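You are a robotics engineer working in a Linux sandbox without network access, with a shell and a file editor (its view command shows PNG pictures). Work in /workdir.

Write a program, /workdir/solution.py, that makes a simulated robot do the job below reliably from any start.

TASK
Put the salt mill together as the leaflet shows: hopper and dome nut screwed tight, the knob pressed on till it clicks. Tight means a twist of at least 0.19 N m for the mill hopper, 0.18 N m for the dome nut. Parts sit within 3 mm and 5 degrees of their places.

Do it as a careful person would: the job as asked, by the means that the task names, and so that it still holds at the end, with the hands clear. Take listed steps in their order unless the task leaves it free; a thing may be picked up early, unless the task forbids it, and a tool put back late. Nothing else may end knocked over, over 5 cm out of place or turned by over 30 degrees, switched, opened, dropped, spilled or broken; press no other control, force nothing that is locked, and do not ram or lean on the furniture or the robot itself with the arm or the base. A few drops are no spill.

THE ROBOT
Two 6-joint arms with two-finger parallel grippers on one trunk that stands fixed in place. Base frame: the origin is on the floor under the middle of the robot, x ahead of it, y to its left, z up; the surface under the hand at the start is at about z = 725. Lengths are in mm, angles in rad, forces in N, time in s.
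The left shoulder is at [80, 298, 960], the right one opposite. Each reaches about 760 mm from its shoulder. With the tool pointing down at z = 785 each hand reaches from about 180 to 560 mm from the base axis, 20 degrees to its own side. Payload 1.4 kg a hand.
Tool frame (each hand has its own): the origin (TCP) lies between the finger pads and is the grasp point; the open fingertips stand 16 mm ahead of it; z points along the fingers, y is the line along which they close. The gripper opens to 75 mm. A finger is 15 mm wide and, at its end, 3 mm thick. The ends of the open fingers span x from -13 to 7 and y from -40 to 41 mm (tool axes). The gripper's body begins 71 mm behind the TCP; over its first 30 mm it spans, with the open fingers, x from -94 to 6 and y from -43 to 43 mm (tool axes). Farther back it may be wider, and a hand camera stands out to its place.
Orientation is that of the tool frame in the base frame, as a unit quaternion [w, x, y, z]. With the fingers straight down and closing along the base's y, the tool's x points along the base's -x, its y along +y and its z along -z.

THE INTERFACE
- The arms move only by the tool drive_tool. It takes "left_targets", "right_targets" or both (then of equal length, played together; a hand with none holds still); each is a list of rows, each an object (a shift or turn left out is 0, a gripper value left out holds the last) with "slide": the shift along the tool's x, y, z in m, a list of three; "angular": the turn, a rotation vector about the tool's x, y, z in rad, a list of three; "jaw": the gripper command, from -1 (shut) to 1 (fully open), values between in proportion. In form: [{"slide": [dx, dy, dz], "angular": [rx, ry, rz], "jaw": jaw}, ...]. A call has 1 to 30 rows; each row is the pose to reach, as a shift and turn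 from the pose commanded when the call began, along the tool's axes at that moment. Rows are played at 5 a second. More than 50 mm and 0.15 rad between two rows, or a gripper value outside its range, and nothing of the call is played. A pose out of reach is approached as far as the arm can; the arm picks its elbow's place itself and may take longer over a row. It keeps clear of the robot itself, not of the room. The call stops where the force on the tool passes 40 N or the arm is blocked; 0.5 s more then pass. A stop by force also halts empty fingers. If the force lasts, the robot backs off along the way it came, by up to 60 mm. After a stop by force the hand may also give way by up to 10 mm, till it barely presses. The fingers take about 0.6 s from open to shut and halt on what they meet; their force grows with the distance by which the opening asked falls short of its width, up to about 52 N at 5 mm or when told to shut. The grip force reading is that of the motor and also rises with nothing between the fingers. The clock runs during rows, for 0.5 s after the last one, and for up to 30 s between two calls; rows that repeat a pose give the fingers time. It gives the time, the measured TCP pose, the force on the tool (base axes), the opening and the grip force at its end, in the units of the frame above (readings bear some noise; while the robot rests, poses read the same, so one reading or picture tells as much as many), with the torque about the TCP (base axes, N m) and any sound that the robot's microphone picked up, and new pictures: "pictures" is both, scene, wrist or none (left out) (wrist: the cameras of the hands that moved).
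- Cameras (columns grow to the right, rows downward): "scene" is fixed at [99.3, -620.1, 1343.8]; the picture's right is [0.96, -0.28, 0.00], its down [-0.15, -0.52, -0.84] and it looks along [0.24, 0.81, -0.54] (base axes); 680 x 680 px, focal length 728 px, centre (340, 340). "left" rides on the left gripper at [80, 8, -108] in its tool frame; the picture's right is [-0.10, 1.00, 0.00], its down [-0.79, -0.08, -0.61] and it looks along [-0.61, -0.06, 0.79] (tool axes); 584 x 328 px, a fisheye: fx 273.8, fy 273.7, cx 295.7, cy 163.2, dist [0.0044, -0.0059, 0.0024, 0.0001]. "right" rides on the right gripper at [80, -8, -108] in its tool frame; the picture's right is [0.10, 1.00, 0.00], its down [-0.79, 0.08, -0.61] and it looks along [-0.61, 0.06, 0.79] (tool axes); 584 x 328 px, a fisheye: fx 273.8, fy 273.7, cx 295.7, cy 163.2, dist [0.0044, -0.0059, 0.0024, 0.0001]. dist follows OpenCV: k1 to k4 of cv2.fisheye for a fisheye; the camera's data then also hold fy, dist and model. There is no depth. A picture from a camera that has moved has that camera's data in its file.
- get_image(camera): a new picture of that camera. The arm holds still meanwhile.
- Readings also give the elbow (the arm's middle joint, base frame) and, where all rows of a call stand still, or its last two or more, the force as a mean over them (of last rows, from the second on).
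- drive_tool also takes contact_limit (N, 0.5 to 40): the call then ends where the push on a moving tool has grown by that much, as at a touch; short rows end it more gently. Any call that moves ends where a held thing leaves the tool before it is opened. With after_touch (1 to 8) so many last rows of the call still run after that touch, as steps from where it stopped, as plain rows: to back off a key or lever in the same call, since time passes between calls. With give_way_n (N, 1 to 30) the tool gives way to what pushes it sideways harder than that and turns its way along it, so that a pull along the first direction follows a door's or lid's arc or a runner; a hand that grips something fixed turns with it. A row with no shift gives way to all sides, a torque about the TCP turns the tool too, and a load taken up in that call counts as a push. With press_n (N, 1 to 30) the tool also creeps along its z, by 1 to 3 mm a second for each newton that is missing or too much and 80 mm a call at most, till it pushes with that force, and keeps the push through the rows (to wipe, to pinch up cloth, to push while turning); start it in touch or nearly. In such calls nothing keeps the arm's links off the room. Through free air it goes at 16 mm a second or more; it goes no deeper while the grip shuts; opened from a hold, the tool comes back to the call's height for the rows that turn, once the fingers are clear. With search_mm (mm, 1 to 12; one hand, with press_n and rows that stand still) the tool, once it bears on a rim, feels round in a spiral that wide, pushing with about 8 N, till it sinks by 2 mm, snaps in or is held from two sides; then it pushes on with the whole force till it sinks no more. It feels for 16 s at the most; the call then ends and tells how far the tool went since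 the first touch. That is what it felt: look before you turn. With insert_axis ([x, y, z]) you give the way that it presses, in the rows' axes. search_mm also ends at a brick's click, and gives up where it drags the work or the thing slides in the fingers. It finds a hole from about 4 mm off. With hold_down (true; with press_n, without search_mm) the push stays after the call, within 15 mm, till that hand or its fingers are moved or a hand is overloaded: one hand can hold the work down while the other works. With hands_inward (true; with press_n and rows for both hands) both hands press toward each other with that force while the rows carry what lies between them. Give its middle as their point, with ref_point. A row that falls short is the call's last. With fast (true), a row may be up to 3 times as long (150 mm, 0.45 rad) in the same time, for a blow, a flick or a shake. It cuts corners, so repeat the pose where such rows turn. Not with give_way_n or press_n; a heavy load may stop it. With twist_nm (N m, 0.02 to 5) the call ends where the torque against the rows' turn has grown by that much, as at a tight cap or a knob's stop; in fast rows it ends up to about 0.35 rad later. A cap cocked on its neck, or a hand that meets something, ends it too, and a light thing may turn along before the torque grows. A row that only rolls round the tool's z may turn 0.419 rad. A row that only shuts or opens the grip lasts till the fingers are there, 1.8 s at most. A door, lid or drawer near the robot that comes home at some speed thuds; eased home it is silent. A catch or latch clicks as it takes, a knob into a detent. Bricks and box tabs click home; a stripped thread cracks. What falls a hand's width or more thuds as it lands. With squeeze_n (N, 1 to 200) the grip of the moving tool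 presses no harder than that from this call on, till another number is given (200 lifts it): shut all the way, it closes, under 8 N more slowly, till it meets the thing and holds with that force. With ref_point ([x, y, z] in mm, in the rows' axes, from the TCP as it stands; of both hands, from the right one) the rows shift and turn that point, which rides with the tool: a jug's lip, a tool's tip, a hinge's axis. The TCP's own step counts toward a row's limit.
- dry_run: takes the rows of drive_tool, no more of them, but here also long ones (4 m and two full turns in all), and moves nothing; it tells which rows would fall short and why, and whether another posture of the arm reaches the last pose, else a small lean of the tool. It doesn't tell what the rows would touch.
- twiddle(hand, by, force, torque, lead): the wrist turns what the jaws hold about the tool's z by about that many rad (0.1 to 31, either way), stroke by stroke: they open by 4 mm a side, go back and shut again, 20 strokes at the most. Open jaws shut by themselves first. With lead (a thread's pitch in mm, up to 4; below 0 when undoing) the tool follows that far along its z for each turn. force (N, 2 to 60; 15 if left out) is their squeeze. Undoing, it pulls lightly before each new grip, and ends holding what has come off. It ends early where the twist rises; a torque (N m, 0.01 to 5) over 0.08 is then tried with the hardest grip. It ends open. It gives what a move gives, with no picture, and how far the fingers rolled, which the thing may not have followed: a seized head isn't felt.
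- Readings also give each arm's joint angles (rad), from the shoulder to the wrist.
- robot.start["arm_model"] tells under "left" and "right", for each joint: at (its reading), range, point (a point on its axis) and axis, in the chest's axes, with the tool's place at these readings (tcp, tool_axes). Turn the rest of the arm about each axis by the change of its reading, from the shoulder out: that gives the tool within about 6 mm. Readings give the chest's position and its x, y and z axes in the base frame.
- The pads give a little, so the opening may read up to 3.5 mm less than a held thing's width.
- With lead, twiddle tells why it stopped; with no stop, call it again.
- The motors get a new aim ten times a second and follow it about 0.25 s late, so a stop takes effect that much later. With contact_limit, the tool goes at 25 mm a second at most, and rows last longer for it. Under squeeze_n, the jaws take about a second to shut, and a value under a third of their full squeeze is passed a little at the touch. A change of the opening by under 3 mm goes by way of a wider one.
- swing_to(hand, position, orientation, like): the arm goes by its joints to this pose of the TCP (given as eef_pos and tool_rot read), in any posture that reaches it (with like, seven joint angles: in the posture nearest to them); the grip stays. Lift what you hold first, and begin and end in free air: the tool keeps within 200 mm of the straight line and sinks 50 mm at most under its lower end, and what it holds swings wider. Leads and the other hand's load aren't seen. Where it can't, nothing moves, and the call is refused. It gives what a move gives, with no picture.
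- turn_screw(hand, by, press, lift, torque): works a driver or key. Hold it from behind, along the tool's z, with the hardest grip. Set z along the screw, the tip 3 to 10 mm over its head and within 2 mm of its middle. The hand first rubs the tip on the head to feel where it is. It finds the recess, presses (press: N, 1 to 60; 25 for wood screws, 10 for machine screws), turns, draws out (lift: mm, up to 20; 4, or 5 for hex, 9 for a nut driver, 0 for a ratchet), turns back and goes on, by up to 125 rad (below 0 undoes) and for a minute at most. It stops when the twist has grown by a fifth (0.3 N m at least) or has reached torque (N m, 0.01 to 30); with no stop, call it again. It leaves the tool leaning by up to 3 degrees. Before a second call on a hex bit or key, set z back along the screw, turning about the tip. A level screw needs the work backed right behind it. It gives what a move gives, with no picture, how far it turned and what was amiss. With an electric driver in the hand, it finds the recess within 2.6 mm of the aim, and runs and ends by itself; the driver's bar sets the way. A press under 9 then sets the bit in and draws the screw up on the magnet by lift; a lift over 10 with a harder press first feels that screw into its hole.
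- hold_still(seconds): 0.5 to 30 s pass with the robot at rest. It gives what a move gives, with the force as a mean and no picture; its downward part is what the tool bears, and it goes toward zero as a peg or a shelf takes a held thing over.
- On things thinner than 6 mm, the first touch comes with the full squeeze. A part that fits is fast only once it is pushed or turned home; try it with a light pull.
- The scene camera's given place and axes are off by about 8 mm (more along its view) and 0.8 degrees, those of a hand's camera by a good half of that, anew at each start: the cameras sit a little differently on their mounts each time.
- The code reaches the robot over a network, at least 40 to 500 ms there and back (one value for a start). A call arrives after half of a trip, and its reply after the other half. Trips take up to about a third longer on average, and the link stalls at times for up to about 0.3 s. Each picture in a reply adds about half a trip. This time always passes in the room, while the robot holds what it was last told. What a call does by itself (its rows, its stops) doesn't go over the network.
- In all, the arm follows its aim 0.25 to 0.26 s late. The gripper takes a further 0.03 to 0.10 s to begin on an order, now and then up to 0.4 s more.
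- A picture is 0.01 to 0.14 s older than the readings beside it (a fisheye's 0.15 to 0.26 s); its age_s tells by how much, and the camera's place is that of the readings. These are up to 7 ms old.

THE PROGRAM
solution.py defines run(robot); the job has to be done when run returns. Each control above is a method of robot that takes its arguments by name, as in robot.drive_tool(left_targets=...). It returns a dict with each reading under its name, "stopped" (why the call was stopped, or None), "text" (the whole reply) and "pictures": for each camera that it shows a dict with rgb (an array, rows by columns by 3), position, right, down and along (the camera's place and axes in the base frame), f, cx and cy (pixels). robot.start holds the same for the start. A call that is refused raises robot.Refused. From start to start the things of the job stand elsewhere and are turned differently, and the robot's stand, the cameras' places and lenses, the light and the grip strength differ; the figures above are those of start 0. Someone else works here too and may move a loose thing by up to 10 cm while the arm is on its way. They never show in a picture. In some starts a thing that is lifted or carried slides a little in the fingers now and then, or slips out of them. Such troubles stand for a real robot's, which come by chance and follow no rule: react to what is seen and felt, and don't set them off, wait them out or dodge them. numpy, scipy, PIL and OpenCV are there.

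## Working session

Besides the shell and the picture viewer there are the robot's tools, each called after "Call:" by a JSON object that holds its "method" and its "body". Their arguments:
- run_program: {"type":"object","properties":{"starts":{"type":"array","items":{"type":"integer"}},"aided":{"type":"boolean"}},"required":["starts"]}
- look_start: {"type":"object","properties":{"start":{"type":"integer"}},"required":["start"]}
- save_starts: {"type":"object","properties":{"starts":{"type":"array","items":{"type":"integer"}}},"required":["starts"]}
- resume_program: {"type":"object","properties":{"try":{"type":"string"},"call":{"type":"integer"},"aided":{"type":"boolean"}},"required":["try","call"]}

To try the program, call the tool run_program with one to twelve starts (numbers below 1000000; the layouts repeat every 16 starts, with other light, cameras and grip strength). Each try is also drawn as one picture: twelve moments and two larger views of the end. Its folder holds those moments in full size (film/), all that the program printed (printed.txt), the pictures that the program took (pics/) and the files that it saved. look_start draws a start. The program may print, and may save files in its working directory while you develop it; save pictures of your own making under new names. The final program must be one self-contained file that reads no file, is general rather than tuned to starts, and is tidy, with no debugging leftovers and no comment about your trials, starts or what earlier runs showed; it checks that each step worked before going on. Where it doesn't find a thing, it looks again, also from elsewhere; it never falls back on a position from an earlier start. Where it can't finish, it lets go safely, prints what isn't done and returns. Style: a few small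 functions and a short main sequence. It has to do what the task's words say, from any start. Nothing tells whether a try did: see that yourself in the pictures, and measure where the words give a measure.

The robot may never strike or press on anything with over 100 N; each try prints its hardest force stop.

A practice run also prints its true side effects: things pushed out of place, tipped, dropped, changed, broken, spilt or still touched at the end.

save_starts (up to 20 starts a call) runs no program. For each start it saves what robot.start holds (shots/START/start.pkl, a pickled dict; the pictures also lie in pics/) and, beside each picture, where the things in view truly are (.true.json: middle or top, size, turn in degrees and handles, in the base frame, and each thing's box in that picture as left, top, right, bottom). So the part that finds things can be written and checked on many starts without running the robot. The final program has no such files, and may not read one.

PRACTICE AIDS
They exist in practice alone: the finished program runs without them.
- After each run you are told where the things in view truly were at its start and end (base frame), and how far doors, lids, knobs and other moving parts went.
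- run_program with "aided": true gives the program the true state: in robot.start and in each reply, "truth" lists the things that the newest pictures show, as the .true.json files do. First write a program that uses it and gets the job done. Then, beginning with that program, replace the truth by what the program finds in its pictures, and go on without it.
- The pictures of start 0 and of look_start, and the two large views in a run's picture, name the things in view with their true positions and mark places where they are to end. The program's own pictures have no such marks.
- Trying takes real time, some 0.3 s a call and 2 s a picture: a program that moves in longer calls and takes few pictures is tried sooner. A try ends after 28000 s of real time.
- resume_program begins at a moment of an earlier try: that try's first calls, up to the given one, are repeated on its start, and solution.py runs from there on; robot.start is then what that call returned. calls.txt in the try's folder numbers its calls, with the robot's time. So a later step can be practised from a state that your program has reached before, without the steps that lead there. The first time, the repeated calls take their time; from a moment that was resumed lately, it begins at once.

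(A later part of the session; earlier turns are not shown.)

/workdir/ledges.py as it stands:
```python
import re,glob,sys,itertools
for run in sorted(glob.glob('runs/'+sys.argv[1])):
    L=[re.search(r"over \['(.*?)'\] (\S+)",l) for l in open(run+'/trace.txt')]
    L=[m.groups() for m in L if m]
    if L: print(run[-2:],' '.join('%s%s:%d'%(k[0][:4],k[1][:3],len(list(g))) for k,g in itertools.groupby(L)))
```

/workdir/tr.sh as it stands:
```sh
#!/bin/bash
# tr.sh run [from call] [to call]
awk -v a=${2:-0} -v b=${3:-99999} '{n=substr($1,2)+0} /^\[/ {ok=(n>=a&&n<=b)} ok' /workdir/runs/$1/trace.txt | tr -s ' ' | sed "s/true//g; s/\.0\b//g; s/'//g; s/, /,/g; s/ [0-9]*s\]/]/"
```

Call:
{"method": "run_program", "body": {"starts": [44,45,46,47,48,49,50,51,52,53,54,55], "aided": true}}

```text
start 44: the program ran to its end; ended at 1592 s after 681 calls; force stops 0; side effects: none; picture: runs/024_start44/film.png
truly, at the start (base frame, mm): mill drawer middle [425.0, 193.0, 746.0], turned -53.0 degrees; burr ring middle [613.0, 127.0, 735.0], turned -86.0 degrees; mill spindle middle [540.0, 202.0, 791.0], turned -99.0 degrees; hopper lid middle [397.0, -228.0, 737.0], turned 147.0 degrees; thrust collar middle [400.0, -145.0, 729.0], turned 134.0 degrees; mill crank middle [479.0, -212.0, 735.0], turned -79.0 degrees; mill hopper middle [372.0, -60.0, 752.0], turned -168.0 degrees; dome nut middle [609.0, -132.0, 735.0], turned -124.0 degrees; crank knob middle [389.0, 59.0, 742.0], turned -30.0 degrees; ale bottle middle [465.0, 340.0, 828.0], turned -104.0 degrees; salt mill base middle [550.0, 5.0, 766.0], turned -90.0 degrees; spindle rest middle [540.0, 202.0, 733.0], turned -99.0 degrees; handle end cap middle [380.0, 395.0, 734.0], turned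 -90.0 degrees; ale bottle middle [570.0, 340.0, 828.0], turned -95.0 degrees; ale bottle middle [465.0, 440.0, 828.0], turned -82.0 degrees; ale bottle middle [570.0, 440.0, 828.0], turned -70.0 degrees
truly, at the end (base frame, mm): mill drawer middle [444.0, 22.0, 758.0], turned -86.0 degrees; hopper lid middle [463.0, 23.0, 858.0], turned 164.0 degrees; thrust collar middle [463.0, 23.0, 879.0], turned -6.0 degrees; mill crank middle [467.0, -11.0, 894.0], turned -84.0 degrees; mill hopper middle [463.0, 24.0, 825.0], turned -174.0 degrees; dome nut middle [463.0, 23.0, 906.0], turned 15.0 degrees; crank knob middle [470.0, -47.0, 907.0], turned 25.0 degrees; ale bottle middle [465.0, 340.0, 828.0], turned -104.0 degrees; ale bottle middle [465.0, 440.0, 828.0], turned -82.0 degrees; handle end cap middle [380.0, 395.0, 734.0], turned -90.0 degrees; ale bottle middle [570.0, 340.0, 828.0], turned -95.0 degrees; ale bottle middle [570.0, 440.0, 828.0], turned -70.0 degrees; spindle rest middle [536.0, 205.0, 733.0], turned -99.0 degrees; caddy base middle [515.0, 615.0, 736.0], turned -90.0 degrees; linen tray middle [648.0, -487.0, 762.0], turned -90.0 degrees
ALL DONE
[681 1592s] END real 3449 cpu 241

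start 45: the program ran to its end; ended at 1711 s after 781 calls; force stops 1, the hardest at 40 N; side effects: none; picture: runs/024_start45/film.png
truly, at the start (base frame, mm): mill drawer middle [293.0, 133.0, 746.0], turned 92.0 degrees; burr ring middle [483.0, 190.0, 735.0], turned -102.0 degrees; mill spindle middle [398.0, 204.0, 791.0], turned -84.0 degrees; hopper lid middle [321.0, 46.0, 737.0], turned 102.0 degrees; thrust collar middle [255.0, -44.0, 729.0], turned -157.0 degrees; mill crank middle [461.0, -47.0, 735.0], turned -18.0 degrees; mill hopper middle [347.0, 299.0, 752.0], turned -125.0 degrees; dome nut middle [286.0, -149.0, 735.0], turned -94.0 degrees; crank knob middle [347.0, -70.0, 742.0], turned 143.0 degrees; ale bottle middle [365.0, 390.0, 828.0], turned -104.0 degrees; spindle rest middle [398.0, 204.0, 733.0], turned -84.0 degrees; ale bottle middle [470.0, 390.0, 828.0], turned -95.0 degrees; ale bottle middle [365.0, 490.0, 828.0], turned -82.0 degrees; handle end cap middle [280.0, 445.0, 734.0], turned -90.0 degrees; salt mill base middle [450.0, 55.0, 766.0], turned -90.0 degrees; ale bottle middle [470.0, 490.0, 828.0], turned -70.0 degrees
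truly, at the end (base frame, mm): mill drawer middle [390.0, 34.0, 758.0], turned -90.0 degrees; hopper lid middle [409.0, 34.0, 858.0], turned 83.0 degrees; thrust collar middle [409.0, 34.0, 879.0], turned 153.0 degrees; mill crank middle [409.0, 0.0, 894.0], turned -90.0 degrees; mill hopper middle [408.0, 34.0, 825.0], turned 128.0 degrees; dome nut middle [409.0, 34.0, 906.0], turned 143.0 degrees; crank knob middle [408.0, -36.0, 907.0], turned 166.0 degrees; ale bottle middle [365.0, 390.0, 828.0], turned -104.0 degrees; ale bottle middle [365.0, 490.0, 828.0], turned -82.0 degrees; ale bottle middle [470.0, 390.0, 828.0], turned -95.0 degrees; ale bottle middle [470.0, 490.0, 828.0], turned -70.0 degrees; spindle rest middle [395.0, 204.0, 733.0], turned -84.0 degrees; linen tray middle [548.0, -437.0, 762.0], turned -90.0 degrees; salt mill base middle [408.0, 34.0, 766.0], turned -90.0 degrees; steel mixing bowl middle [700.0, 480.0, 1112.0], turned 90.0 degrees; caddy base middle [415.0, 665.0, 736.0], turned -90.0 degrees
Trying to draw the base within reach: stopped in row 3 (left hand): the force on the tool passed its limit at 40 N (the readings are from after the stop); the commanded pose is now the measured one
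Trying to put the burr ring in: no free way
Trying to see that the drawer has stayed home: no free way
Trying to see that the drawer has stayed home: no free way
Trying to see that the drawer has stayed home: no free way
Trying to see that the drawer has stayed home: no free way
Not done: see that the drawer has stayed home
[781 1711s] END real 3382 cpu 285

start 46: the program ran to its end; ended at 1459 s after 751 calls; force stops 0; side effects: none; picture: runs/024_start46/film.png
truly, at the start (base frame, mm): mill drawer middle [420.0, 157.0, 746.0], turned -168.0 degrees; burr ring middle [581.0, 158.0, 735.0], turned -103.0 degrees; mill spindle middle [560.0, 256.0, 791.0], turned -105.0 degrees; hopper lid middle [461.0, -65.0, 737.0], turned 34.0 degrees; thrust collar middle [578.0, -80.0, 729.0], turned 135.0 degrees; mill crank middle [441.0, -164.0, 735.0], turned 1.0 degrees; mill hopper middle [432.0, 307.0, 752.0], turned 177.0 degrees; dome nut middle [385.0, -63.0, 735.0], turned 47.0 degrees; crank knob middle [432.0, 50.0, 742.0], turned 76.0 degrees; ale bottle middle [465.0, 390.0, 828.0], turned -104.0 degrees; ale bottle middle [465.0, 490.0, 828.0], turned -82.0 degrees; handle end cap middle [380.0, 445.0, 734.0], turned -90.0 degrees; ale bottle middle [570.0, 390.0, 828.0], turned -95.0 degrees; spindle rest middle [560.0, 256.0, 733.0], turned -105.0 degrees; ale bottle middle [570.0, 490.0, 828.0], turned -70.0 degrees; salt mill base middle [550.0, 55.0, 766.0], turned -90.0 degrees
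truly, at the end (base frame, mm): mill drawer middle [439.0, 34.0, 758.0], turned -89.0 degrees; hopper lid middle [458.0, 35.0, 858.0], turned 64.0 degrees; thrust collar middle [458.0, 36.0, 880.0], turned 47.0 degrees; mill crank middle [458.0, 1.0, 894.0], turned -90.0 degrees; mill hopper middle [458.0, 35.0, 825.0], turned 80.0 degrees; dome nut middle [458.0, 35.0, 906.0], turned 115.0 degrees; crank knob middle [458.0, -35.0, 907.0], turned 38.0 degrees; ale bottle middle [465.0, 390.0, 828.0], turned -104.0 degrees; ale bottle middle [465.0, 490.0, 828.0], turned -82.0 degrees; handle end cap middle [380.0, 445.0, 734.0], turned -90.0 degrees; ale bottle middle [570.0, 390.0, 828.0], turned -95.0 degrees; ale bottle middle [570.0, 490.0, 828.0], turned -70.0 degrees; spindle rest middle [555.0, 257.0, 733.0], turned -105.0 degrees; salt mill base middle [458.0, 35.0, 766.0], turned -89.0 degrees; linen tray middle [648.0, -437.0, 762.0], turned -90.0 degrees
Trying to put the collar on: the collar is not where it was seen
ALL DONE
[751 1459s] END real 3617 cpu 253

start 47: the program ran to its end; ended at 1603 s after 674 calls; force stops 0; side effects: none; picture: runs/024_start47/film.png
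truly, at the start (base frame, mm): mill drawer middle [298.0, 129.0, 746.0], turned -89.0 degrees; burr ring middle [492.0, 116.0, 735.0], turned -122.0 degrees; mill spindle middle [400.0, 236.0, 791.0], turned -129.0 degrees; hopper lid middle [406.0, -145.0, 737.0], turned -28.0 degrees; thrust collar middle [289.0, -228.0, 729.0], turned 53.0 degrees; mill crank middle [318.0, -7.0, 735.0], turned 146.0 degrees; mill hopper middle [298.0, 216.0, 752.0], turned 103.0 degrees; dome nut middle [294.0, -164.0, 735.0], turned -45.0 degrees; crank knob middle [295.0, -99.0, 742.0], turned -41.0 degrees; ale bottle middle [365.0, 340.0, 828.0], turned -104.0 degrees; spindle rest middle [400.0, 236.0, 733.0], turned -129.0 degrees; ale bottle middle [470.0, 340.0, 828.0], turned -95.0 degrees; salt mill base middle [450.0, 5.0, 766.0], turned -90.0 degrees; ale bottle middle [365.0, 440.0, 828.0], turned -82.0 degrees; handle end cap middle [280.0, 395.0, 734.0], turned -90.0 degrees; ale bottle middle [470.0, 440.0, 828.0], turned -70.0 degrees
truly, at the end (base frame, mm): mill drawer middle [390.0, 10.0, 758.0], turned -91.0 degrees; hopper lid middle [409.0, 10.0, 858.0], turned -4.0 degrees; thrust collar middle [409.0, 11.0, 879.0], turned -106.0 degrees; mill crank middle [408.0, -24.0, 894.0], turned -91.0 degrees; mill hopper middle [408.0, 10.0, 825.0], turned 108.0 degrees; dome nut middle [408.0, 10.0, 906.0], turned 52.0 degrees; crank knob middle [407.0, -60.0, 907.0], turned -75.0 degrees; ale bottle middle [365.0, 340.0, 828.0], turned -104.0 degrees; ale bottle middle [365.0, 440.0, 828.0], turned -82.0 degrees; ale bottle middle [470.0, 340.0, 828.0], turned -95.0 degrees; handle end cap middle [280.0, 395.0, 734.0], turned -90.0 degrees; ale bottle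 middle [470.0, 440.0, 828.0], turned -70.0 degrees; spindle rest middle [398.0, 236.0, 733.0], turned -129.0 degrees; linen tray middle [548.0, -487.0, 762.0], turned -90.0 degrees; caddy base middle [415.0, 615.0, 736.0], turned -90.0 degrees; steel mixing bowl middle [700.0, 430.0, 1112.0], turned 90.0 degrees
Trying to see that the drawer has stayed home: no free way
Trying to see that the drawer has stayed home: no free way
Trying to see that the drawer has stayed home: no free way
Trying to see that the drawer has stayed home: no free way
Not done: see that the drawer has stayed home
[674 1603s] END real 3153 cpu 248

start 48: the program ran to its end; ended at 1656 s after 737 calls; force stops 0; side effects: none; picture: runs/024_start48/film.png
truly, at the start (base frame, mm): mill drawer middle [287.0, 266.0, 746.0], turned -164.0 degrees; burr ring middle [379.0, 165.0, 735.0], turned -90.0 degrees; mill spindle middle [386.0, 281.0, 791.0], turned -80.0 degrees; hopper lid middle [465.0, -87.0, 737.0], turned -145.0 degrees; thrust collar middle [266.0, -101.0, 729.0], turned 71.0 degrees; mill crank middle [382.0, -79.0, 735.0], turned -107.0 degrees; mill hopper middle [303.0, 149.0, 752.0], turned 112.0 degrees; dome nut middle [294.0, 32.0, 735.0], turned -20.0 degrees; crank knob middle [506.0, -179.0, 742.0], turned -73.0 degrees; ale bottle middle [365.0, 390.0, 828.0], turned -104.0 degrees; spindle rest middle [386.0, 281.0, 733.0], turned -80.0 degrees; salt mill base middle [450.0, 55.0, 766.0], turned -90.0 degrees; ale bottle middle [470.0, 390.0, 828.0], turned -95.0 degrees; ale bottle middle [365.0, 490.0, 828.0], turned -82.0 degrees; handle end cap middle [280.0, 445.0, 734.0], turned -90.0 degrees; ale bottle middle [470.0, 490.0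, 828.0], turned -70.0 degrees
truly, at the end (base frame, mm): mill drawer middle [390.0, 25.0, 758.0], turned -91.0 degrees; hopper lid middle [408.0, 24.0, 858.0], turned -127.0 degrees; thrust collar middle [408.0, 24.0, 879.0], turned -158.0 degrees; mill crank middle [406.0, -10.0, 894.0], turned -92.0 degrees; mill hopper middle [408.0, 25.0, 825.0], turned 100.0 degrees; dome nut middle [408.0, 24.0, 906.0], turned 6.0 degrees; crank knob middle [405.0, -46.0, 907.0], turned -55.0 degrees; ale bottle middle [365.0, 390.0, 828.0], turned -104.0 degrees; ale bottle middle [365.0, 490.0, 828.0], turned -82.0 degrees; ale bottle middle [470.0, 390.0, 828.0], turned -95.0 degrees; ale bottle middle [470.0, 490.0, 828.0], turned -70.0 degrees; spindle rest middle [386.0, 281.0, 733.0], turned -80.0 degrees; linen tray middle [548.0, -437.0, 762.0], turned -90.0 degrees; steel mixing bowl middle [700.0, 480.0, 1112.0], turned 90.0 degrees; salt mill base middle [408.0, 25.0, 766.0], turned -91.0 degrees; caddy base middle [415.0, 665.0, 736.0], turned -90.0 degrees
Trying to see that the drawer has stayed home: no free way
Trying to see that the drawer has stayed home: no free way
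Trying to see that the drawer has stayed home: no free way
Trying to see that the drawer has stayed home: no free way
Not done: see that the drawer has stayed home
[737 1656s] END real 3248 cpu 254

start 49: the program ran to its end; ended at 1642 s after 751 calls; force stops 0; side effects: none; picture: runs/024_start49/film.png
truly, at the start (base frame, mm): mill drawer middle [468.0, 88.0, 746.0], turned 14.0 degrees; burr ring middle [552.0, 51.0, 735.0], turned -93.0 degrees; mill spindle middle [568.0, 190.0, 791.0], turned -101.0 degrees; hopper lid middle [365.0, 41.0, 737.0], turned 8.0 degrees; thrust collar middle [461.0, -284.0, 729.0], turned 138.0 degrees; mill crank middle [453.0, -217.0, 735.0], turned -172.0 degrees; mill hopper middle [373.0, 249.0, 752.0], turned -93.0 degrees; dome nut middle [354.0, -151.0, 735.0], turned 80.0 degrees; crank knob middle [424.0, -43.0, 742.0], turned 160.0 degrees; ale bottle middle [465.0, 290.0, 828.0], turned -104.0 degrees; salt mill base middle [550.0, -45.0, 766.0], turned -90.0 degrees; handle end cap middle [380.0, 345.0, 734.0], turned -90.0 degrees; ale bottle middle [570.0, 290.0, 828.0], turned -95.0 degrees; ale bottle middle [465.0, 390.0, 828.0], turned -82.0 degrees; spindle rest middle [568.0, 190.0, 733.0], turned -101.0 degrees; ale bottle middle [570.0, 390.0, 828.0], turned -70.0 degrees
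truly, at the end (base frame, mm): mill drawer middle [427.0, 25.0, 758.0], turned -93.0 degrees; hopper lid middle [445.0, 22.0, 858.0], turned 26.0 degrees; thrust collar middle [445.0, 23.0, 879.0], turned 33.0 degrees; mill crank middle [445.0, -12.0, 894.0], turned -91.0 degrees; mill hopper middle [445.0, 23.0, 825.0], turned -132.0 degrees; dome nut middle [445.0, 22.0, 906.0], turned -158.0 degrees; crank knob middle [444.0, -48.0, 907.0], turned 166.0 degrees; ale bottle middle [465.0, 390.0, 828.0], turned -82.0 degrees; ale bottle middle [465.0, 290.0, 828.0], turned -104.0 degrees; handle end cap middle [380.0, 345.0, 734.0], turned -90.0 degrees; ale bottle middle [570.0, 390.0, 828.0], turned -70.0 degrees; ale bottle middle [570.0, 290.0, 828.0], turned -95.0 degrees; caddy base middle [515.0, 565.0, 736.0], turned -90.0 degrees; spindle rest middle [562.0, 192.0, 733.0], turned -101.0 degrees; salt mill base middle [445.0, 23.0, 766.0], turned -93.0 degrees
ALL DONE
[751 1642s] END real 3535 cpu 241

start 50: the program ran to its end; ended at 1691 s after 952 calls; force stops 0; side effects: none; picture: runs/024_start50/film.png
truly, at the start (base frame, mm): mill drawer middle [452.0, 102.0, 746.0], turned -83.0 degrees; burr ring middle [579.0, 133.0, 735.0], turned -91.0 degrees; mill spindle middle [609.0, 238.0, 791.0], turned -102.0 degrees; hopper lid middle [620.0, -117.0, 737.0], turned -18.0 degrees; thrust collar middle [441.0, -67.0, 729.0], turned 90.0 degrees; mill crank middle [522.0, -156.0, 735.0], turned 13.0 degrees; mill hopper middle [399.0, 5.0, 752.0], turned 120.0 degrees; dome nut middle [508.0, 209.0, 735.0], turned 42.0 degrees; crank knob middle [417.0, -143.0, 742.0], turned -131.0 degrees; ale bottle middle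 [515.0, 440.0, 828.0], turned -82.0 degrees; handle end cap middle [430.0, 395.0, 734.0], turned -90.0 degrees; ale bottle middle [515.0, 340.0, 828.0], turned -104.0 degrees; ale bottle middle [620.0, 440.0, 828.0], turned -70.0 degrees; ale bottle middle [620.0, 340.0, 828.0], turned -95.0 degrees; caddy base middle [565.0, 615.0, 736.0], turned -90.0 degrees
truly, at the end (base frame, mm): mill drawer middle [437.0, 5.0, 758.0], turned -88.0 degrees; hopper lid middle [456.0, 6.0, 858.0], turned 0.0 degrees; thrust collar middle [455.0, 6.0, 879.0], turned -63.0 degrees; mill crank middle [458.0, -28.0, 894.0], turned -86.0 degrees; mill hopper middle [456.0, 6.0, 825.0], turned 156.0 degrees; dome nut middle [455.0, 6.0, 906.0], turned 133.0 degrees; crank knob middle [461.0, -64.0, 907.0], turned -110.0 degrees; ale bottle middle [515.0, 340.0, 828.0], turned -104.0 degrees; ale bottle middle [515.0, 440.0, 828.0], turned -82.0 degrees; handle end cap middle [430.0, 395.0, 734.0], turned -90.0 degrees; ale bottle middle [620.0, 340.0, 828.0], turned -95.0 degrees; ale bottle middle [620.0, 440.0, 828.0], turned -70.0 degrees; spindle rest middle [605.0, 239.0, 733.0], turned -102.0 degrees
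Trying to put the hopper on: the hopper is not where it was seen
Trying to see that the drawer has stayed home: the drawer does not go home
ALL DONE
[952 1691s] END real 4285 cpu 278

start 51: the program ran to its end; ended at 1647 s after 780 calls; force stops 0; side effects: none; picture: runs/024_start51/film.png
truly, at the start (base frame, mm): mill drawer middle [377.0, 130.0, 746.0], turned -90.0 degrees; burr ring middle [521.0, 164.0, 735.0], turned -93.0 degrees; mill spindle middle [442.0, 223.0, 791.0], turned -79.0 degrees; hopper lid middle [363.0, -94.0, 737.0], turned -114.0 degrees; thrust collar middle [537.0, -201.0, 729.0], turned -24.0 degrees; mill crank middle [426.0, -209.0, 735.0], turned 19.0 degrees; mill hopper middle [354.0, 215.0, 752.0], turned 5.0 degrees; dome nut middle [304.0, 60.0, 735.0], turned -65.0 degrees; crank knob middle [326.0, -189.0, 742.0], turned -23.0 degrees; ale bottle middle [415.0, 340.0, 828.0], turned -104.0 degrees; spindle rest middle [442.0, 223.0, 733.0], turned -79.0 degrees; salt mill base middle [500.0, 5.0, 766.0], turned -90.0 degrees; ale bottle middle [520.0, 340.0, 828.0], turned -95.0 degrees; handle end cap middle [330.0, 395.0, 734.0], turned -90.0 degrees; ale bottle middle [415.0, 440.0, 828.0], turned -82.0 degrees; ale bottle middle [520.0, 440.0, 828.0], turned -70.0 degrees
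truly, at the end (base frame, mm): mill drawer middle [438.0, 26.0, 758.0], turned -87.0 degrees; hopper lid middle [457.0, 27.0, 858.0], turned -89.0 degrees; thrust collar middle [457.0, 28.0, 880.0], turned -129.0 degrees; mill crank middle [459.0, -7.0, 894.0], turned -87.0 degrees; mill hopper middle [457.0, 28.0, 825.0], turned 2.0 degrees; dome nut middle [457.0, 27.0, 906.0], turned 57.0 degrees; crank knob middle [461.0, -43.0, 907.0], turned -33.0 degrees; ale bottle middle [415.0, 340.0, 828.0], turned -104.0 degrees; ale bottle middle [415.0, 440.0, 828.0], turned -82.0 degrees; handle end cap middle [330.0, 395.0, 734.0], turned -90.0 degrees; ale bottle middle [520.0, 340.0, 828.0], turned -95.0 degrees; ale bottle middle [520.0, 440.0, 828.0], turned -70.0 degrees; spindle rest middle [441.0, 223.0, 733.0], turned -79.0 degrees; caddy base middle [465.0, 615.0, 736.0], turned -90.0 degrees; linen tray middle [598.0, -487.0, 762.0], turned -90.0 degrees; salt mill base middle [457.0, 28.0, 766.0], turned -87.0 degrees
Trying to push the drawer home: the drawer does not go home
Trying to push the drawer home: the drawer does not go home
Trying to push the drawer home: the drawer does not go home
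ALL DONE
[780 1647s] END real 3823 cpu 374

start 52: the program ran to its end; ended at 1796 s after 879 calls; force stops 0; side effects: none; picture: runs/024_start52/film.png
truly, at the start (base frame, mm): mill drawer middle [366.0, 278.0, 746.0], turned -38.0 degrees; burr ring middle [540.0, 279.0, 735.0], turned -92.0 degrees; mill spindle middle [523.0, 370.0, 791.0], turned -101.0 degrees; hopper lid middle [366.0, 82.0, 737.0], turned -85.0 degrees; thrust collar middle [366.0, 157.0, 729.0], turned -31.0 degrees; mill crank middle [444.0, -3.0, 735.0], turned -110.0 degrees; mill hopper middle [412.0, 396.0, 752.0], turned -6.0 degrees; dome nut middle [319.0, -75.0, 735.0], turned -70.0 degrees; crank knob middle [383.0, -38.0, 742.0], turned 114.0 degrees; ale bottle middle [415.0, 490.0, 828.0], turned -104.0 degrees; salt mill base middle [500.0, 155.0, 766.0], turned -90.0 degrees; handle end cap middle [330.0, 545.0, 734.0], turned -90.0 degrees; ale bottle middle [520.0, 490.0, 828.0], turned -95.0 degrees; ale bottle middle [415.0, 590.0, 828.0], turned -82.0 degrees; spindle rest middle [523.0, 370.0, 733.0], turned -101.0 degrees; ale bottle middle [520.0, 590.0, 828.0], turned -70.0 degrees
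truly, at the end (base frame, mm): mill drawer middle [438.0, 12.0, 758.0], turned -89.0 degrees; hopper lid middle [457.0, 13.0, 858.0], turned -79.0 degrees; thrust collar middle [456.0, 13.0, 879.0], turned -173.0 degrees; mill crank middle [458.0, -21.0, 894.0], turned -88.0 degrees; mill hopper middle [457.0, 13.0, 825.0], turned -124.0 degrees; dome nut middle [456.0, 13.0, 906.0], turned 71.0 degrees; crank knob middle [459.0, -57.0, 907.0], turned 103.0 degrees; ale bottle middle [415.0, 490.0, 828.0], turned -104.0 degrees; ale bottle middle [520.0, 490.0, 828.0], turned -95.0 degrees; ale bottle middle [415.0, 590.0, 828.0], turned -82.0 degrees; handle end cap middle [330.0, 545.0, 734.0], turned -90.0 degrees; spindle rest middle [516.0, 370.0, 733.0], turned -101.0 degrees; ale bottle middle [520.0, 590.0, 828.0], turned -70.0 degrees; linen tray middle [598.0, -337.0, 762.0], turned -90.0 degrees
ALL DONE
[879 1796s] END real 4050 cpu 263

start 53: the program ran to its end; ended at 411 s after 150 calls; force stops 0; side effects: mill drawer on the floor; picture: runs/024_start53/film.png
truly, at the start (base frame, mm): mill drawer middle [346.0, 32.0, 746.0], turned 83.0 degrees; burr ring middle [527.0, 160.0, 735.0], turned -86.0 degrees; mill spindle middle [406.0, 151.0, 791.0], turned -91.0 degrees; hopper lid middle [492.0, -139.0, 737.0], turned -62.0 degrees; thrust collar middle [374.0, -249.0, 729.0], turned -37.0 degrees; mill crank middle [423.0, -163.0, 735.0], turned 90.0 degrees; mill hopper middle [317.0, 296.0, 752.0], turned 6.0 degrees; dome nut middle [335.0, -171.0, 735.0], turned 54.0 degrees; crank knob middle [385.0, -69.0, 742.0], turned -133.0 degrees; spindle rest middle [406.0, 151.0, 733.0], turned -91.0 degrees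; ale bottle middle [415.0, 340.0, 828.0], turned -104.0 degrees; salt mill base middle [500.0, 5.0, 766.0], turned -90.0 degrees; ale bottle middle [520.0, 340.0, 828.0], turned -95.0 degrees; handle end cap middle [330.0, 395.0, 734.0], turned -90.0 degrees; ale bottle middle [415.0, 440.0, 828.0], turned -82.0 degrees; leaflet middle [667.0, 35.0, 830.0], turned -93.0 degrees
truly, at the end (base frame, mm): mill drawer middle [371.0, 205.0, 32.0], turned -87.0 degrees; burr ring middle [527.0, 160.0, 735.0], turned -86.0 degrees; mill spindle middle [406.0, 151.0, 791.0], turned -91.0 degrees; hopper lid middle [492.0, -139.0, 737.0], turned -62.0 degrees; thrust collar middle [374.0, -249.0, 729.0], turned -37.0 degrees; mill crank middle [423.0, -163.0, 735.0], turned 90.0 degrees; mill hopper middle [317.0, 296.0, 752.0], turned 6.0 degrees; dome nut middle [335.0, -171.0, 735.0], turned 54.0 degrees; crank knob middle [385.0, -69.0, 742.0], turned -133.0 degrees; ale bottle middle [415.0, 340.0, 828.0], turned -104.0 degrees; ale bottle middle [415.0, 440.0, 828.0], turned -82.0 degrees; handle end cap middle [330.0, 395.0, 734.0], turned -90.0 degrees; ale bottle middle [520.0, 340.0, 828.0], turned -95.0 degrees; ale bottle middle [520.0, 440.0, 828.0], turned -70.0 degrees; spindle rest middle [406.0, 151.0, 733.0], turned -91.0 degrees; linen tray middle [598.0, -487.0, 762.0], turned -90.0 degrees
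Trying to put the drawer in: the drawer is not where it was seen
Trying to put the drawer in: stopped in row 10 (right hand): the held thing left the tool; the commanded pose is now the measured one
Trying to put the drawer in: the drawer was not found
Trying to put the drawer in: the drawer was not found
Not done: put the drawer in
[150 411s] END real 892 cpu 151

start 54: the program ran to its end; ended at 1492 s after 726 calls; force stops 0; side effects: none; picture: runs/024_start54/film.png
truly, at the start (base frame, mm): mill drawer middle [474.0, 154.0, 746.0], turned 38.0 degrees; burr ring middle [656.0, 101.0, 735.0], turned -76.0 degrees; mill spindle middle [618.0, 200.0, 791.0], turned -117.0 degrees; hopper lid middle [570.0, -121.0, 737.0], turned 149.0 degrees; thrust collar middle [422.0, -192.0, 729.0], turned -13.0 degrees; mill crank middle [467.0, 45.0, 735.0], turned -23.0 degrees; mill hopper middle [471.0, -74.0, 752.0], turned -52.0 degrees; dome nut middle [517.0, -204.0, 735.0], turned 142.0 degrees; crank knob middle [460.0, -248.0, 742.0], turned 12.0 degrees; ale bottle middle [515.0, 340.0, 828.0], turned -104.0 degrees; salt mill base middle [600.0, 5.0, 766.0], turned -90.0 degrees; handle end cap middle [430.0, 395.0, 734.0], turned -90.0 degrees; spindle rest middle [618.0, 200.0, 733.0], turned -117.0 degrees; ale bottle middle [620.0, 340.0, 828.0], turned -95.0 degrees; ale bottle middle [515.0, 440.0, 828.0], turned -82.0 degrees
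truly, at the end (base frame, mm): mill drawer middle [450.0, 22.0, 758.0], turned -93.0 degrees; mill spindle middle [468.0, 22.0, 848.0], turned 73.0 degrees; hopper lid middle [469.0, 21.0, 858.0], turned 176.0 degrees; thrust collar middle [468.0, 22.0, 879.0], turned -157.0 degrees; mill crank middle [467.0, -13.0, 894.0], turned -93.0 degrees; mill hopper middle [468.0, 21.0, 825.0], turned -32.0 degrees; dome nut middle [468.0, 21.0, 906.0], turned -99.0 degrees; crank knob middle [465.0, -49.0, 907.0], turned -52.0 degrees; ale bottle middle [515.0, 340.0, 828.0], turned -104.0 degrees; ale bottle middle [515.0, 440.0, 828.0], turned -82.0 degrees; handle end cap middle [430.0, 395.0, 734.0], turned -90.0 degrees; ale bottle middle [620.0, 340.0, 828.0], turned -95.0 degrees; ale bottle middle [620.0, 440.0, 828.0], turned -70.0 degrees; spindle rest middle [615.0, 201.0, 733.0], turned -117.0 degrees
Trying to put the drawer in: stopped in row 1 (left hand): the held thing left the tool; the commanded pose is now the measured one
ALL DONE
[726 1492s] END real 3214 cpu 281

start 55: the program ran to its end; ended at 1495 s after 759 calls; force stops 0; side effects: none; picture: runs/024_start55/film.png
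truly, at the start (base frame, mm): mill drawer middle [353.0, 148.0, 746.0], turned -104.0 degrees; burr ring middle [480.0, 157.0, 735.0], turned -116.0 degrees; mill spindle middle [471.0, 279.0, 791.0], turned -66.0 degrees; hopper lid middle [437.0, -97.0, 737.0], turned -34.0 degrees; thrust collar middle [308.0, -45.0, 729.0], turned -139.0 degrees; mill crank middle [371.0, 50.0, 735.0], turned 25.0 degrees; mill hopper middle [386.0, 291.0, 752.0], turned -179.0 degrees; dome nut middle [296.0, 231.0, 735.0], turned -178.0 degrees; crank knob middle [314.0, -159.0, 742.0], turned -62.0 degrees; salt mill base middle [500.0, 55.0, 766.0], turned -90.0 degrees; ale bottle middle [415.0, 390.0, 828.0], turned -104.0 degrees; spindle rest middle [471.0, 279.0, 733.0], turned -66.0 degrees; ale bottle middle [520.0, 390.0, 828.0], turned -95.0 degrees; handle end cap middle [330.0, 445.0, 734.0], turned -90.0 degrees; ale bottle middle [415.0, 490.0, 828.0], turned -82.0 degrees; ale bottle middle [520.0, 490.0, 828.0], turned -70.0 degrees
truly, at the end (base frame, mm): mill drawer middle [432.0, 14.0, 758.0], turned -87.0 degrees; hopper lid middle [451.0, 16.0, 858.0], turned -19.0 degrees; thrust collar middle [450.0, 17.0, 879.0], turned 78.0 degrees; mill crank middle [453.0, -18.0, 894.0], turned -86.0 degrees; mill hopper middle [450.0, 16.0, 825.0], turned -152.0 degrees; dome nut middle [450.0, 16.0, 906.0], turned -47.0 degrees; crank knob middle [456.0, -54.0, 907.0], turned -85.0 degrees; ale bottle middle [415.0, 390.0, 828.0], turned -104.0 degrees; ale bottle middle [415.0, 490.0, 828.0], turned -82.0 degrees; handle end cap middle [330.0, 445.0, 734.0], turned -90.0 degrees; ale bottle middle [520.0, 390.0, 828.0], turned -95.0 degrees; ale bottle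 middle [520.0, 490.0, 828.0], turned -70.0 degrees; spindle rest middle [468.0, 279.0, 733.0], turned -66.0 degrees; linen tray middle [598.0, -437.0, 762.0], turned -90.0 degrees
Trying to see that the drawer has stayed home: the drawer does not go home
ALL DONE
[759 1494s] END real 3249 cpu 257
```

```bash
cd /workdir; python3 ledges.py '024_*' 2>&1 | cut -c1-220 | head -60; for s in 44 45 46 47 48 49 50 51 52 53 54 55; do echo -n "$s: "; grep CHECKPOINT runs/024_start$s/trace.txt | awk '{gsub(/s\]/,"",$2); printf "%d ", $2-p; p=$2}'; echo; done
```

```text
44 burr82:1 spin82:3 hopp82.:1 lid183:1 lid171:1 lid150:5 lid127:1 coll183:1 coll171:1 cran183:1 cran171:1 dome182:1 knob177:1
45 burr82:2 spin82:1 hopp82.:4 lid183:1 lid171:1 lid150:1 lid127:1 coll183:1 coll171:1 cran183:1 cran171:1 dome182:1 knob177:1
46 burr82:1 spin82:1 hopp82.:6 lid183:1 lid171:1 lid150:1 lid127:1 coll183:1 coll171:1 cran183:1 cran171:1 dome182:1 knob177:2
47 burr82:1 spin82:1 hopp82.:1 lid183:1 lid171:1 lid150:1 lid127:1 coll183:1 coll171:1 cran183:1 cran171:1 dome182:4 knob177:1
48 burr82:1 spin82:1 hopp82.:3 lid183:1 lid171:1 lid150:1 lid127:1 coll183:1 coll171:1 cran183:1 cran171:2 dome182:1 knob177:1
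49 burr82:1 spin82:1 hopp82.:11 lid183:1 lid171:1 lid150:3 lid127:3 coll183:1 coll171:1 cran183:1 cran171:1 dome182:1 knob177:1
50 burr82:1 spin82:1 hopp82.:2 lid183:1 lid171:1 lid150:2 lid127:1 coll183:1 coll171:1 cran183:1 cran171:1 dome182:1 knob177:4
51 burr82:1 spin82:1 hopp82.:2 lid183:1 lid171:1 lid150:1 lid127:1 coll183:1 coll171:1 cran183:1 cran171:10 dome182:1 knob177:1
52 burr82:1 spin82:1 hopp82.:1 lid183:1 lid171:2 lid150:1 lid127:1 coll183:1 coll171:1 cran183:2 cran171:14 dome182:1 knob177:1
54 burr82:1 spin82:2 hopp82.:1 lid183:1 lid171:1 lid150:1 lid127:1 coll183:2 coll171:1 cran183:1 cran171:1 dome182:1 knob177:1
55 burr82:1 spin82:3 hopp82.:3 lid183:1 lid171:1 lid150:3 lid127:1 coll183:2 coll171:2 cran183:1 cran171:2 dome182:3 knob177:1
44: 160 108 74 37 60 145 76 130 145 79 81 66 322 70 2 31 
45: 143 101 26 174 166 71 93 116 94 64 71 54 272 55 2 
46: 139 72 47 68 50 65 97 116 85 134 67 44 385 56 1 28 
47: 155 111 51 40 62 75 68 115 87 68 103 90 297 60 3 
48: 151 105 56 90 60 74 98 120 90 69 106 69 281 67 2 
49: 157 115 26 113 67 81 165 120 104 75 115 63 341 63 2 30 
50: 143 66 26 66 55 62 159 119 91 62 64 64 470 78 2 159 
51: 140 47 434 29 55 64 59 109 68 67 144 47 287 49 2 41 
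52: 154 100 77 127 58 70 77 120 137 82 352 55 294 58 3 27 
53: 142 
54: 142 223 49 63 59 100 56 106 87 76 80 61 302 54 2 27 
55: 144 66 33 37 58 121 87 113 93 70 83 82 295 59 2 147 
```

```bash
cd /workdir && for s in 44 45 46 47 48 49 50 51 52 54 55; do echo == $s; ./tr.sh 024_start$s 51 | grep -E " rear " | cut -c1-170 | sed 's/rear \[drawer\]//' | tr '\n' ' '; echo; done
```

```text
== 44
[93]  -1 [-53,1.8,13.7] ([447,0] y-83 t1 z737) [94]  -1 [-36.8,1.2,16.5] ([463,-1] y-83 t1 z739) [95]  -1 [-38.7,-1,15.9] ([462,-2] y-81 t2 z739) [96]  -1 [-32.2,0.2,13.9] ([468,0] y-84 t2 z737) [97]  -1 [-19.5,-0,13.4] ([480,5] y-91 t1 z737) 
== 45
[95]  -1 [-54.1,4,12.2] ([345,52] y-82 t1 z737) [96]  -1 [-41.8,5.5,12.9] ([357,53] y-81 t2 z738) [97]  -1 [-40.4,-0.7,11.5] ([359,47] y-81 t1 z737) [98]  -1 [-29.3,0.9,13.4] ([370,50] y-83 t1 z738) [99]  -1 [-17.7,1.5,14.2] ([381,55] y-89 t1 z739) 
== 46
[79]  -1 [-54.6,2.9,13.7] ([445,51] y-82 t1 z737) [80]  -1 [-42.2,3.3,14.3] ([457,51] y-82 t2 z737) [81]  -1 [-43.9,-2.2,14.9] ([457,47] y-81 t1 z738) [82]  -1 [-33.6,0.2,14.5] ([466,50] y-83 t2 z737) [83]  -1 [-17.7,-0.4,16.2] ([481,54] y-90 t1 z739) 
== 47
[95]  -1 [-54.7,2.7,12.4] ([343,1] y-82 t1 z737) [96]  -1 [-39.9,4.4,13.3] ([357,2] y-82 t1 z738) [97]  -1 [-42.7,-1.4,15.4] ([355,-3] y-82 t1 z740) [98]  -1 [-34.4,-0.1,12.7] ([363,0] y-84 t2 z737) [99]  -1 [-17.1,-0.3,13.4] ([380,4] y-90 t1 z738) 
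== 48
[87]  -1 [-53.2,1.8,12.5] ([346,49] y-81 t1 z737) [88]  -1 [-41.4,5.3,12.5] ([358,51] y-81 t2 z737) [89]  -1 [-42,-1.1,14.4] ([358,47] y-80 t1 z739) [90]  -1 [-34.7,1.2,12.8] ([364,49] y-83 t3 z737) [91]  -1 [-29.1,2.1,12.2] ([369,55] y-90 t3 z737) [97]  1 [-54,-3.1,12.2] ([345,58] y-98 t1 z737) [98]  1 [-41.1,-1.4,12.5] ([358,60] y-99 t2 z737) [99]  1 [-40.2,1.8,12.5] ([359,63] y-99 t1 z737) [100]  1 [-28.7,0.5,12.4] ([370,60] y-97 t1 z737) [101]  1 [-15.6,1.3,13.5] ([383,55] y-90 t1 z738) 
== 49
[97]  -1 [-53.4,2.8,12.3] ([448,-50] y-82 t0 z737) [98]  -1 [-43.2,3,12.7] ([458,-49] y-81 t2 z737) [99]  -1 [-42,-1.3,12.5] ([459,-53] y-81 t1 z737) [100]  -1 [-31.4,1,12.3] ([469,-50] y-83 t1 z737) [101]  -1 [-16.4,-0.4,12.6] ([484,-46] y-90 t1 z737) 
== 50
[78]  -1 [-53.3,2.7,13.4] ([496,1] y-82 t1 z737) [79]  -1 [-42.1,3.3,13.6] ([507,2] y-82 t2 z737) [80]  -1 [-44.2,-3.4,14] ([506,-3] y-82 t1 z737) [81]  -1 [-33.5,-0.9,13.8] ([516,0] y-84 t2 z737) [82]  -1 [-18.8,-0.9,13.5] ([530,5] y-90 t1 z737) 
== 51
[65]  -1 [-54.2,1.7,13.5] ([396,0] y-82 t1 z737) [66]  -1 [-43.1,3.9,13.6] ([407,2] y-82 t2 z737) [67]  -1 [-45.6,-2.3,14.6] ([406,-3] y-81 t1 z738) [68]  -1 [-34.2,0.5,13.8] ([416,0] y-84 t2 z737) [69]  -1 [-17.9,-0.1,14.2] ([432,5] y-90 t1 z738) 
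== 52
[93]  -1 [-53.7,1.8,13.2] ([396,149] y-82 t1 z737) [94]  -1 [-36.8,2.2,14.3] ([413,149] y-82 t1 z738) [95]  -1 [-38.5,-0.9,14.9] ([412,148] y-82 t1 z739) [96]  -1 [-32.6,0.5,13.4] ([417,150] y-84 t2 z737) [97]  -1 [-17.3,0.3,13.3] ([432,154] y-90 t1 z737) 
== 54
[152]  -1 [-53.4,3.7,12.4] ([498,2] y-82 t1 z737) [153]  -1 [-43.6,3.7,12.7] ([507,2] y-81 t2 z737) [154]  -1 [-42.3,-1.8,12.9] ([509,-3] y-81 t1 z737) [155]  -1 [-31,-0.6,12.5] ([520,0] y-83 t1 z737) [156]  -1 [-15.3,-0.9,13.3] ([535,4] y-90 t1 z738) 
== 55
[78]  -1 [-52.8,3.1,13.6] ([397,50] y-82 t1 z737) [79]  -1 [-35.9,1.7,14.4] ([414,49] y-82 t1 z738) [80]  -1 [-39,-0.2,15.3] ([412,48] y-81 t1 z739) [81]  -1 [-34,0.8,13.8] ([416,50] y-84 t2 z737) [82]  -1 [-28,1.7,12.4] ([422,56] y-91 t3 z737) 
```

```bash
cd /workdir && for s in 44 50 51 55; do echo == $s; ./tr.sh 024_start$s 51 | grep -E " gap | pushed |home" | cut -c1-200; done
```

```text
== 44
[103] gap [drawer] [[0.6,0.486],[0.67,0.52],[0.68,0.538],[0.69,0.53]] ([478,5] y-91 t5 z732)
[106] pushed [drawer] [-5.3,7.7,-5.5] ([532,4] y-90 t0 z737)
[109] gap [drawer] [[0.51,-0.001],[0.56,0.049],[0.57,0.053],[0.58,0.141]] ([532,4] y-90 t0 z737)
[111] gap [drawer] [[0.4,0.101],[0.58,0.009],[0.58,0.072],[0.58,0.018]] ([532,4] y-90 t0 z737)
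[114] pushed [drawer] [-6.1,-0.8,-1] ([532,4] y-90 t0 z737)
[117] gap [drawer] [[0.47,0.117],[0.54,0.016],[0.57,0.009],[0.61,0.055]] ([532,4] y-90 t0 z737)
[119] gap [drawer] [[0.42,0.103],[0.57,0.019],[0.58,0.012],[0.58,0.072]] ([532,4] y-90 t0 z737)
[122] pushed [drawer] [-6,2.6,-3] ([532,4] y-90 t0 z737)
[125] gap [drawer] [[0.48,0.118],[0.49,0.07],[0.5,0.016],[0.53,0.01]] ([532,4] y-90 t0 z737)
[126] CHECKPOINT push the drawer home call 126 real 738 cpu 105
[673] gap [drawer] [[0.49,0.161],[0.61,0.022],[0.63,0.016],[0.64,0.01]] ([444,22] y-86 t0 z737)
[676] pushed [drawer] [-5.2,0.7,-1.6] ([444,22] y-86 t0 z737)
[679] gap [drawer] [[0.48,0.156],[0.65,0.027],[0.66,0.02],[0.66,0.013]] ([444,22] y-86 t0 z737)
[680] CHECKPOINT see that the drawer has stayed home call 680 real 3442 cpu 241
== 50
[88] gap [drawer] [[0.57,0.485],[0.65,0.525],[0.66,0.533],[0.66,0.542]] ([528,5] y-90 t5 z732)
[91] pushed [drawer] [-5.1,10.6,-4.1] ([582,5] y-90 t0 z737)
[94] gap [drawer] [[0.45,0.019],[0.47,0.183],[0.48,0.067],[0.5,0.012]] ([582,5] y-90 t0 z737)
[95] CHECKPOINT push the drawer home call 95 real 628 cpu 94
[880] gap [drawer] [[0.46,0.129],[0.6,0.022],[0.62,0.015],[0.63,0.03]] ([437,5] y-88 t0 z737)
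[883] pushed [drawer] [-5.1,-2.3,-4.5] ([437,5] y-88 t0 z737)
[886] gap [drawer] [[0.41,0.167],[0.52,0.019],[0.58,0.034],[0.58,0.027]] ([437,5] y-88 t0 z737)
[888] gap [drawer] [[0.39,0.135],[0.56,0.036],[0.58,0.028],[0.61,0.02]] ([437,5] y-88 t0 z737)
[891] pushed [drawer] [-5.1,-2.3,-3.6] ([437,5] y-88 t0 z737)
[894] gap [drawer] [[0.39,0.139],[0.53,0.02],[0.54,0.026],[0.55,0.034]] ([437,5] y-88 t0 z737)
[896] gap [drawer] [[0.39,0.142],[0.54,0.023],[0.55,0.04],[0.56,0.031]] ([437,5] y-88 t0 z737)
[899] pushed [drawer] [-5.1,-2,-4.2] ([437,5] y-88 t0 z737)
[902] gap [drawer] [[0.47,0.173],[0.57,0.037],[0.59,0.03],[0.59,0.022]] ([437,5] y-88 t0 z737)
[902] TROUBLE Trying to see that the drawer has stayed home: the drawer does not go home
[936] gap [drawer] [[0.43,0.112],[0.43,0.124],[0.65,0.023],[0.67,0.015]] ([437,5] y-88 t0 z737)
[939] pushed [drawer] [-5.5,0,-2.3] ([437,5] y-88 t0 z737)
[942] gap [drawer] [[0.37,0.141],[0.54,0.018],[0.55,0.086],[0.57,0.026]] ([437,5] y-88 t0 z737)
[944] gap [drawer] [[0.45,0.129],[0.6,0.018],[0.61,0.034],[0.61,0.026]] ([437,5] y-88 t0 z737)
[947] pushed [drawer] [-5.5,-0,-3] ([437,5] y-88 t0 z737)
[950] gap [drawer] [[0.43,0.174],[0.52,0.027],[0.53,0.036],[0.58,0.02]] ([437,5] y-88 t0 z737)
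[951] CHECKPOINT see that the drawer has stayed home call 951 real 4281 cpu 277
== 51
[75] gap [drawer] [[0.62,0.53],[0.62,0.511],[0.64,0.521],[0.67,0.5]] ([431,4] y-90 t4 z732)
[78] pushed [drawer] [-7.2,6.9,-5.5] ([482,4] y-90 t0 z737)
[81] gap [drawer] [[0.39,0.095],[0.57,0.02],[0.58,0.014],[0.59,0.076]] ([482,4] y-90 t0 z737)
[83] gap [drawer] [[0.43,0.158],[0.54,0.023],[0.55,0.015],[0.63,0.078]] ([482,4] y-90 t0 z737)
[86] pushed [drawer] [-6.5,2.1,-3.3] ([482,4] y-90 t0 z737)
[89] gap [drawer] [[0.52,0.196],[0.53,0.023],[0.54,0.017],[0.58,0.079]] ([482,4] y-90 t0 z737)
[91] gap [drawer] [[0.42,0.09],[0.57,0.018],[0.58,0.025],[0.59,0.033]] ([482,4] y-90 t0 z737)
[94] pushed [drawer] [-6.6,0.9,-3.1] ([482,4] y-90 t0 z737)
[97] gap [drawer] [[0.45,0.159],[0.51,0.023],[0.52,0.016],[0.54,0.078]] ([482,4] y-90 t0 z737)
[97] TROUBLE Trying to push the drawer home: the drawer does not go home
[130] gap [drawer] [[0.27,0.22],[0.52,0.022],[0.54,0.015],[0.64,0.079]] ([482,4] y-90 t0 z737)
[133] pushed [drawer] [-6.3,1.1,-3.1] ([482,4] y-90 t0 z737)
[136] gap [drawer] [[0.4,0.152],[0.5,0.023],[0.51,0.016],[0.53,0.078]] ([482,4] y-90 t0 z737)
[138] gap [drawer] [[0.25,0.23],[0.55,0.022],[0.56,0.015],[0.62,0.078]] ([482,4] y-90 t0 z737)
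[141] pushed [drawer] [-6.2,0.7,-2.8] ([482,4] y-90 t0 z737)
[144] gap [drawer] [[0.44,0.194],[0.49,0.02],[0.51,0.013],[0.6,0.075]] ([482,4] y-90 t0 z737)
[146] gap [drawer] [[0.28,0.249],[0.54,0.015],[0.55,0.022],[0.6,0.076]] ([482,4] y-90 t0 z737)
[149] pushed [drawer] [-6.4,1.1,-3.7] ([482,4] y-90 t0 z737)
[152] gap [drawer] [[0.55,0.199],[0.57,0.022],[0.59,0.015],[0.61,0.077]] ([482,4] y-90 t0 z737)
[152] TROUBLE Trying to push the drawer home: the drawer does not go home
[185] gap [drawer] [[0.56,0.02],[0.57,0.011],[0.62,0.08],[0.64,0.075]] ([482,4] y-90 t0 z737)
[188] pushed [drawer] [-6.5,0.8,-2.3] ([482,4] y-90 t0 z737)
[191] gap [drawer] [[0.39,0.111],[0.53,0.024],[0.53,0.018],[0.61,0.079]] ([482,4] y-90 t0 z737)
[193] gap [drawer] [[0.44,0.089],[0.57,0.031],[0.6,0.015],[0.6,0.023]] ([482,4] y-90 t0 z737)
[196] pushed [drawer] [-6.3,1.7,-2.5] ([482,4] y-90 t0 z737)
[199] gap [drawer] [[0.49,0.195],[0.57,0.022],[0.58,0.015],[0.6,0.071]] ([482,5] y-90 t0 z737)
[201] gap [drawer] [[0.42,0.145],[0.53,0.021],[0.56,0.013],[0.63,0.075]] ([482,5] y-90 t0 z737)
[204] pushed [drawer] [-6.5,1.5,-3.1] ([482,5] y-90 t0 z737)
[207] gap [drawer] [[0.39,0.166],[0.56,0.023],[0.56,0.017],[0.58,0.081]] ([482,5] y-90 t0 z737)
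[207] TROUBLE Trying to push the drawer home: the drawer does not go home
[240] gap [drawer] [[0.42,0.147],[0.52,0.022],[0.55,0.014],[0.6,0.078]] ([482,5] y-90 t0 z737)
[243] pushed [drawer] [-6.5,1.9,-3.1] ([482,5] y-90 t0 z737)
[246] gap [drawer] [[0.44,0.155],[0.52,0.024],[0.55,0.079],[0.55,0.017]] ([482,5] y-90 t0 z737)
[247] CHECKPOINT push the drawer home call 247 real 1271 cpu 237
[764] gap [drawer] [[0.49,0.098],[0.58,0.019],[0.59,0.027],[0.59,0.01]] ([438,26] y-87 t0 z737)
[767] pushed [drawer] [-5.9,-1.2,-2.7] ([438,26] y-87 t0 z737)
[770] gap [drawer] [[0.44,0.152],[0.56,0.08],[0.61,0.014],[0.62,0.022]] ([438,26] y-87 t0 z737)
[772] gap [drawer] [[0.45,0.144],[0.55,0.023],[0.57,0.031],[0.58,0.015]] ([438,26] y-87 t0 z737)
[775] pushed [drawer] [-5.5,-1.2,-2.8] ([439,26] y-87 t0 z737)
[778] gap [drawer] [[0.41,0.156],[0.56,0.077],[0.56,0.012],[0.59,0.019]] ([438,26] y-87 t0 z737)
[779] CHECKPOINT see that the drawer has stayed home call 779 real 3818 cpu 374
== 55
[89] gap [drawer] [[0.48,0.674],[0.65,0.607],[0.66,0.623],[0.66,0.615]] ([420,55] y-91 t6 z730)
[92] pushed [drawer] [-5.6,-6,-3.8] ([482,55] y-90 t0 z737)
[95] gap [drawer] [[0.5,0.103],[0.57,0.077],[0.58,0.019],[0.59,0.012]] ([482,55] y-90 t0 z737)
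[96] CHECKPOINT push the drawer home call 96 real 582 cpu 85
[696] gap [drawer] [[0.56,0.105],[0.57,0.021],[0.58,0.014],[0.61,0.027]] ([432,14] y-87 t0 z737)
[699] pushed [drawer] [-6.4,-1.4,-3.5] ([432,14] y-87 t0 z737)
[702] gap [drawer] [[0.53,0.014],[0.58,0.104],[0.58,0.021],[0.6,0.078]] ([432,14] y-87 t0 z737)
[704] gap [drawer] [[0.48,0.155],[0.53,0.018],[0.54,0.025],[0.56,0.033]] ([432,14] y-87 t0 z737)
[707] pushed [drawer] [-6,-1.3,-3.3] ([432,14] y-87 t0 z737)
[710] gap [drawer] [[0.49,0.104],[0.53,0.014],[0.53,0.022],[0.55,0.028]] ([432,14] y-87 t0 z737)
[712] gap [drawer] [[0.44,0.11],[0.56,0.03],[0.57,0.023],[0.58,0.016]] ([432,14] y-87 t0 z737)
[715] pushed [drawer] [-5.8,-2.6,-3.9] ([432,14] y-87 t0 z737)
[718] gap [drawer] [[0.56,0.029],[0.56,0.106],[0.59,0.017],[0.6,0.023]] ([432,14] y-87 t0 z737)
[718] TROUBLE Trying to see that the drawer has stayed home: the drawer does not go home
[751] gap [drawer] [[0.52,0.11],[0.57,0.013],[0.6,0.028],[0.6,0.021]] ([432,14] y-87 t0 z737)
[754] pushed [drawer] [-5.9,-2.3,-1.7] ([432,14] y-87 t0 z737)
[757] gap [drawer] [[0.54,0.107],[0.58,0.024],[0.58,0.081],[0.59,0.017]] ([432,14] y-87 t0 z737)
[758] CHECKPOINT see that the drawer has stayed home call 758 real 3241 cpu 256
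```

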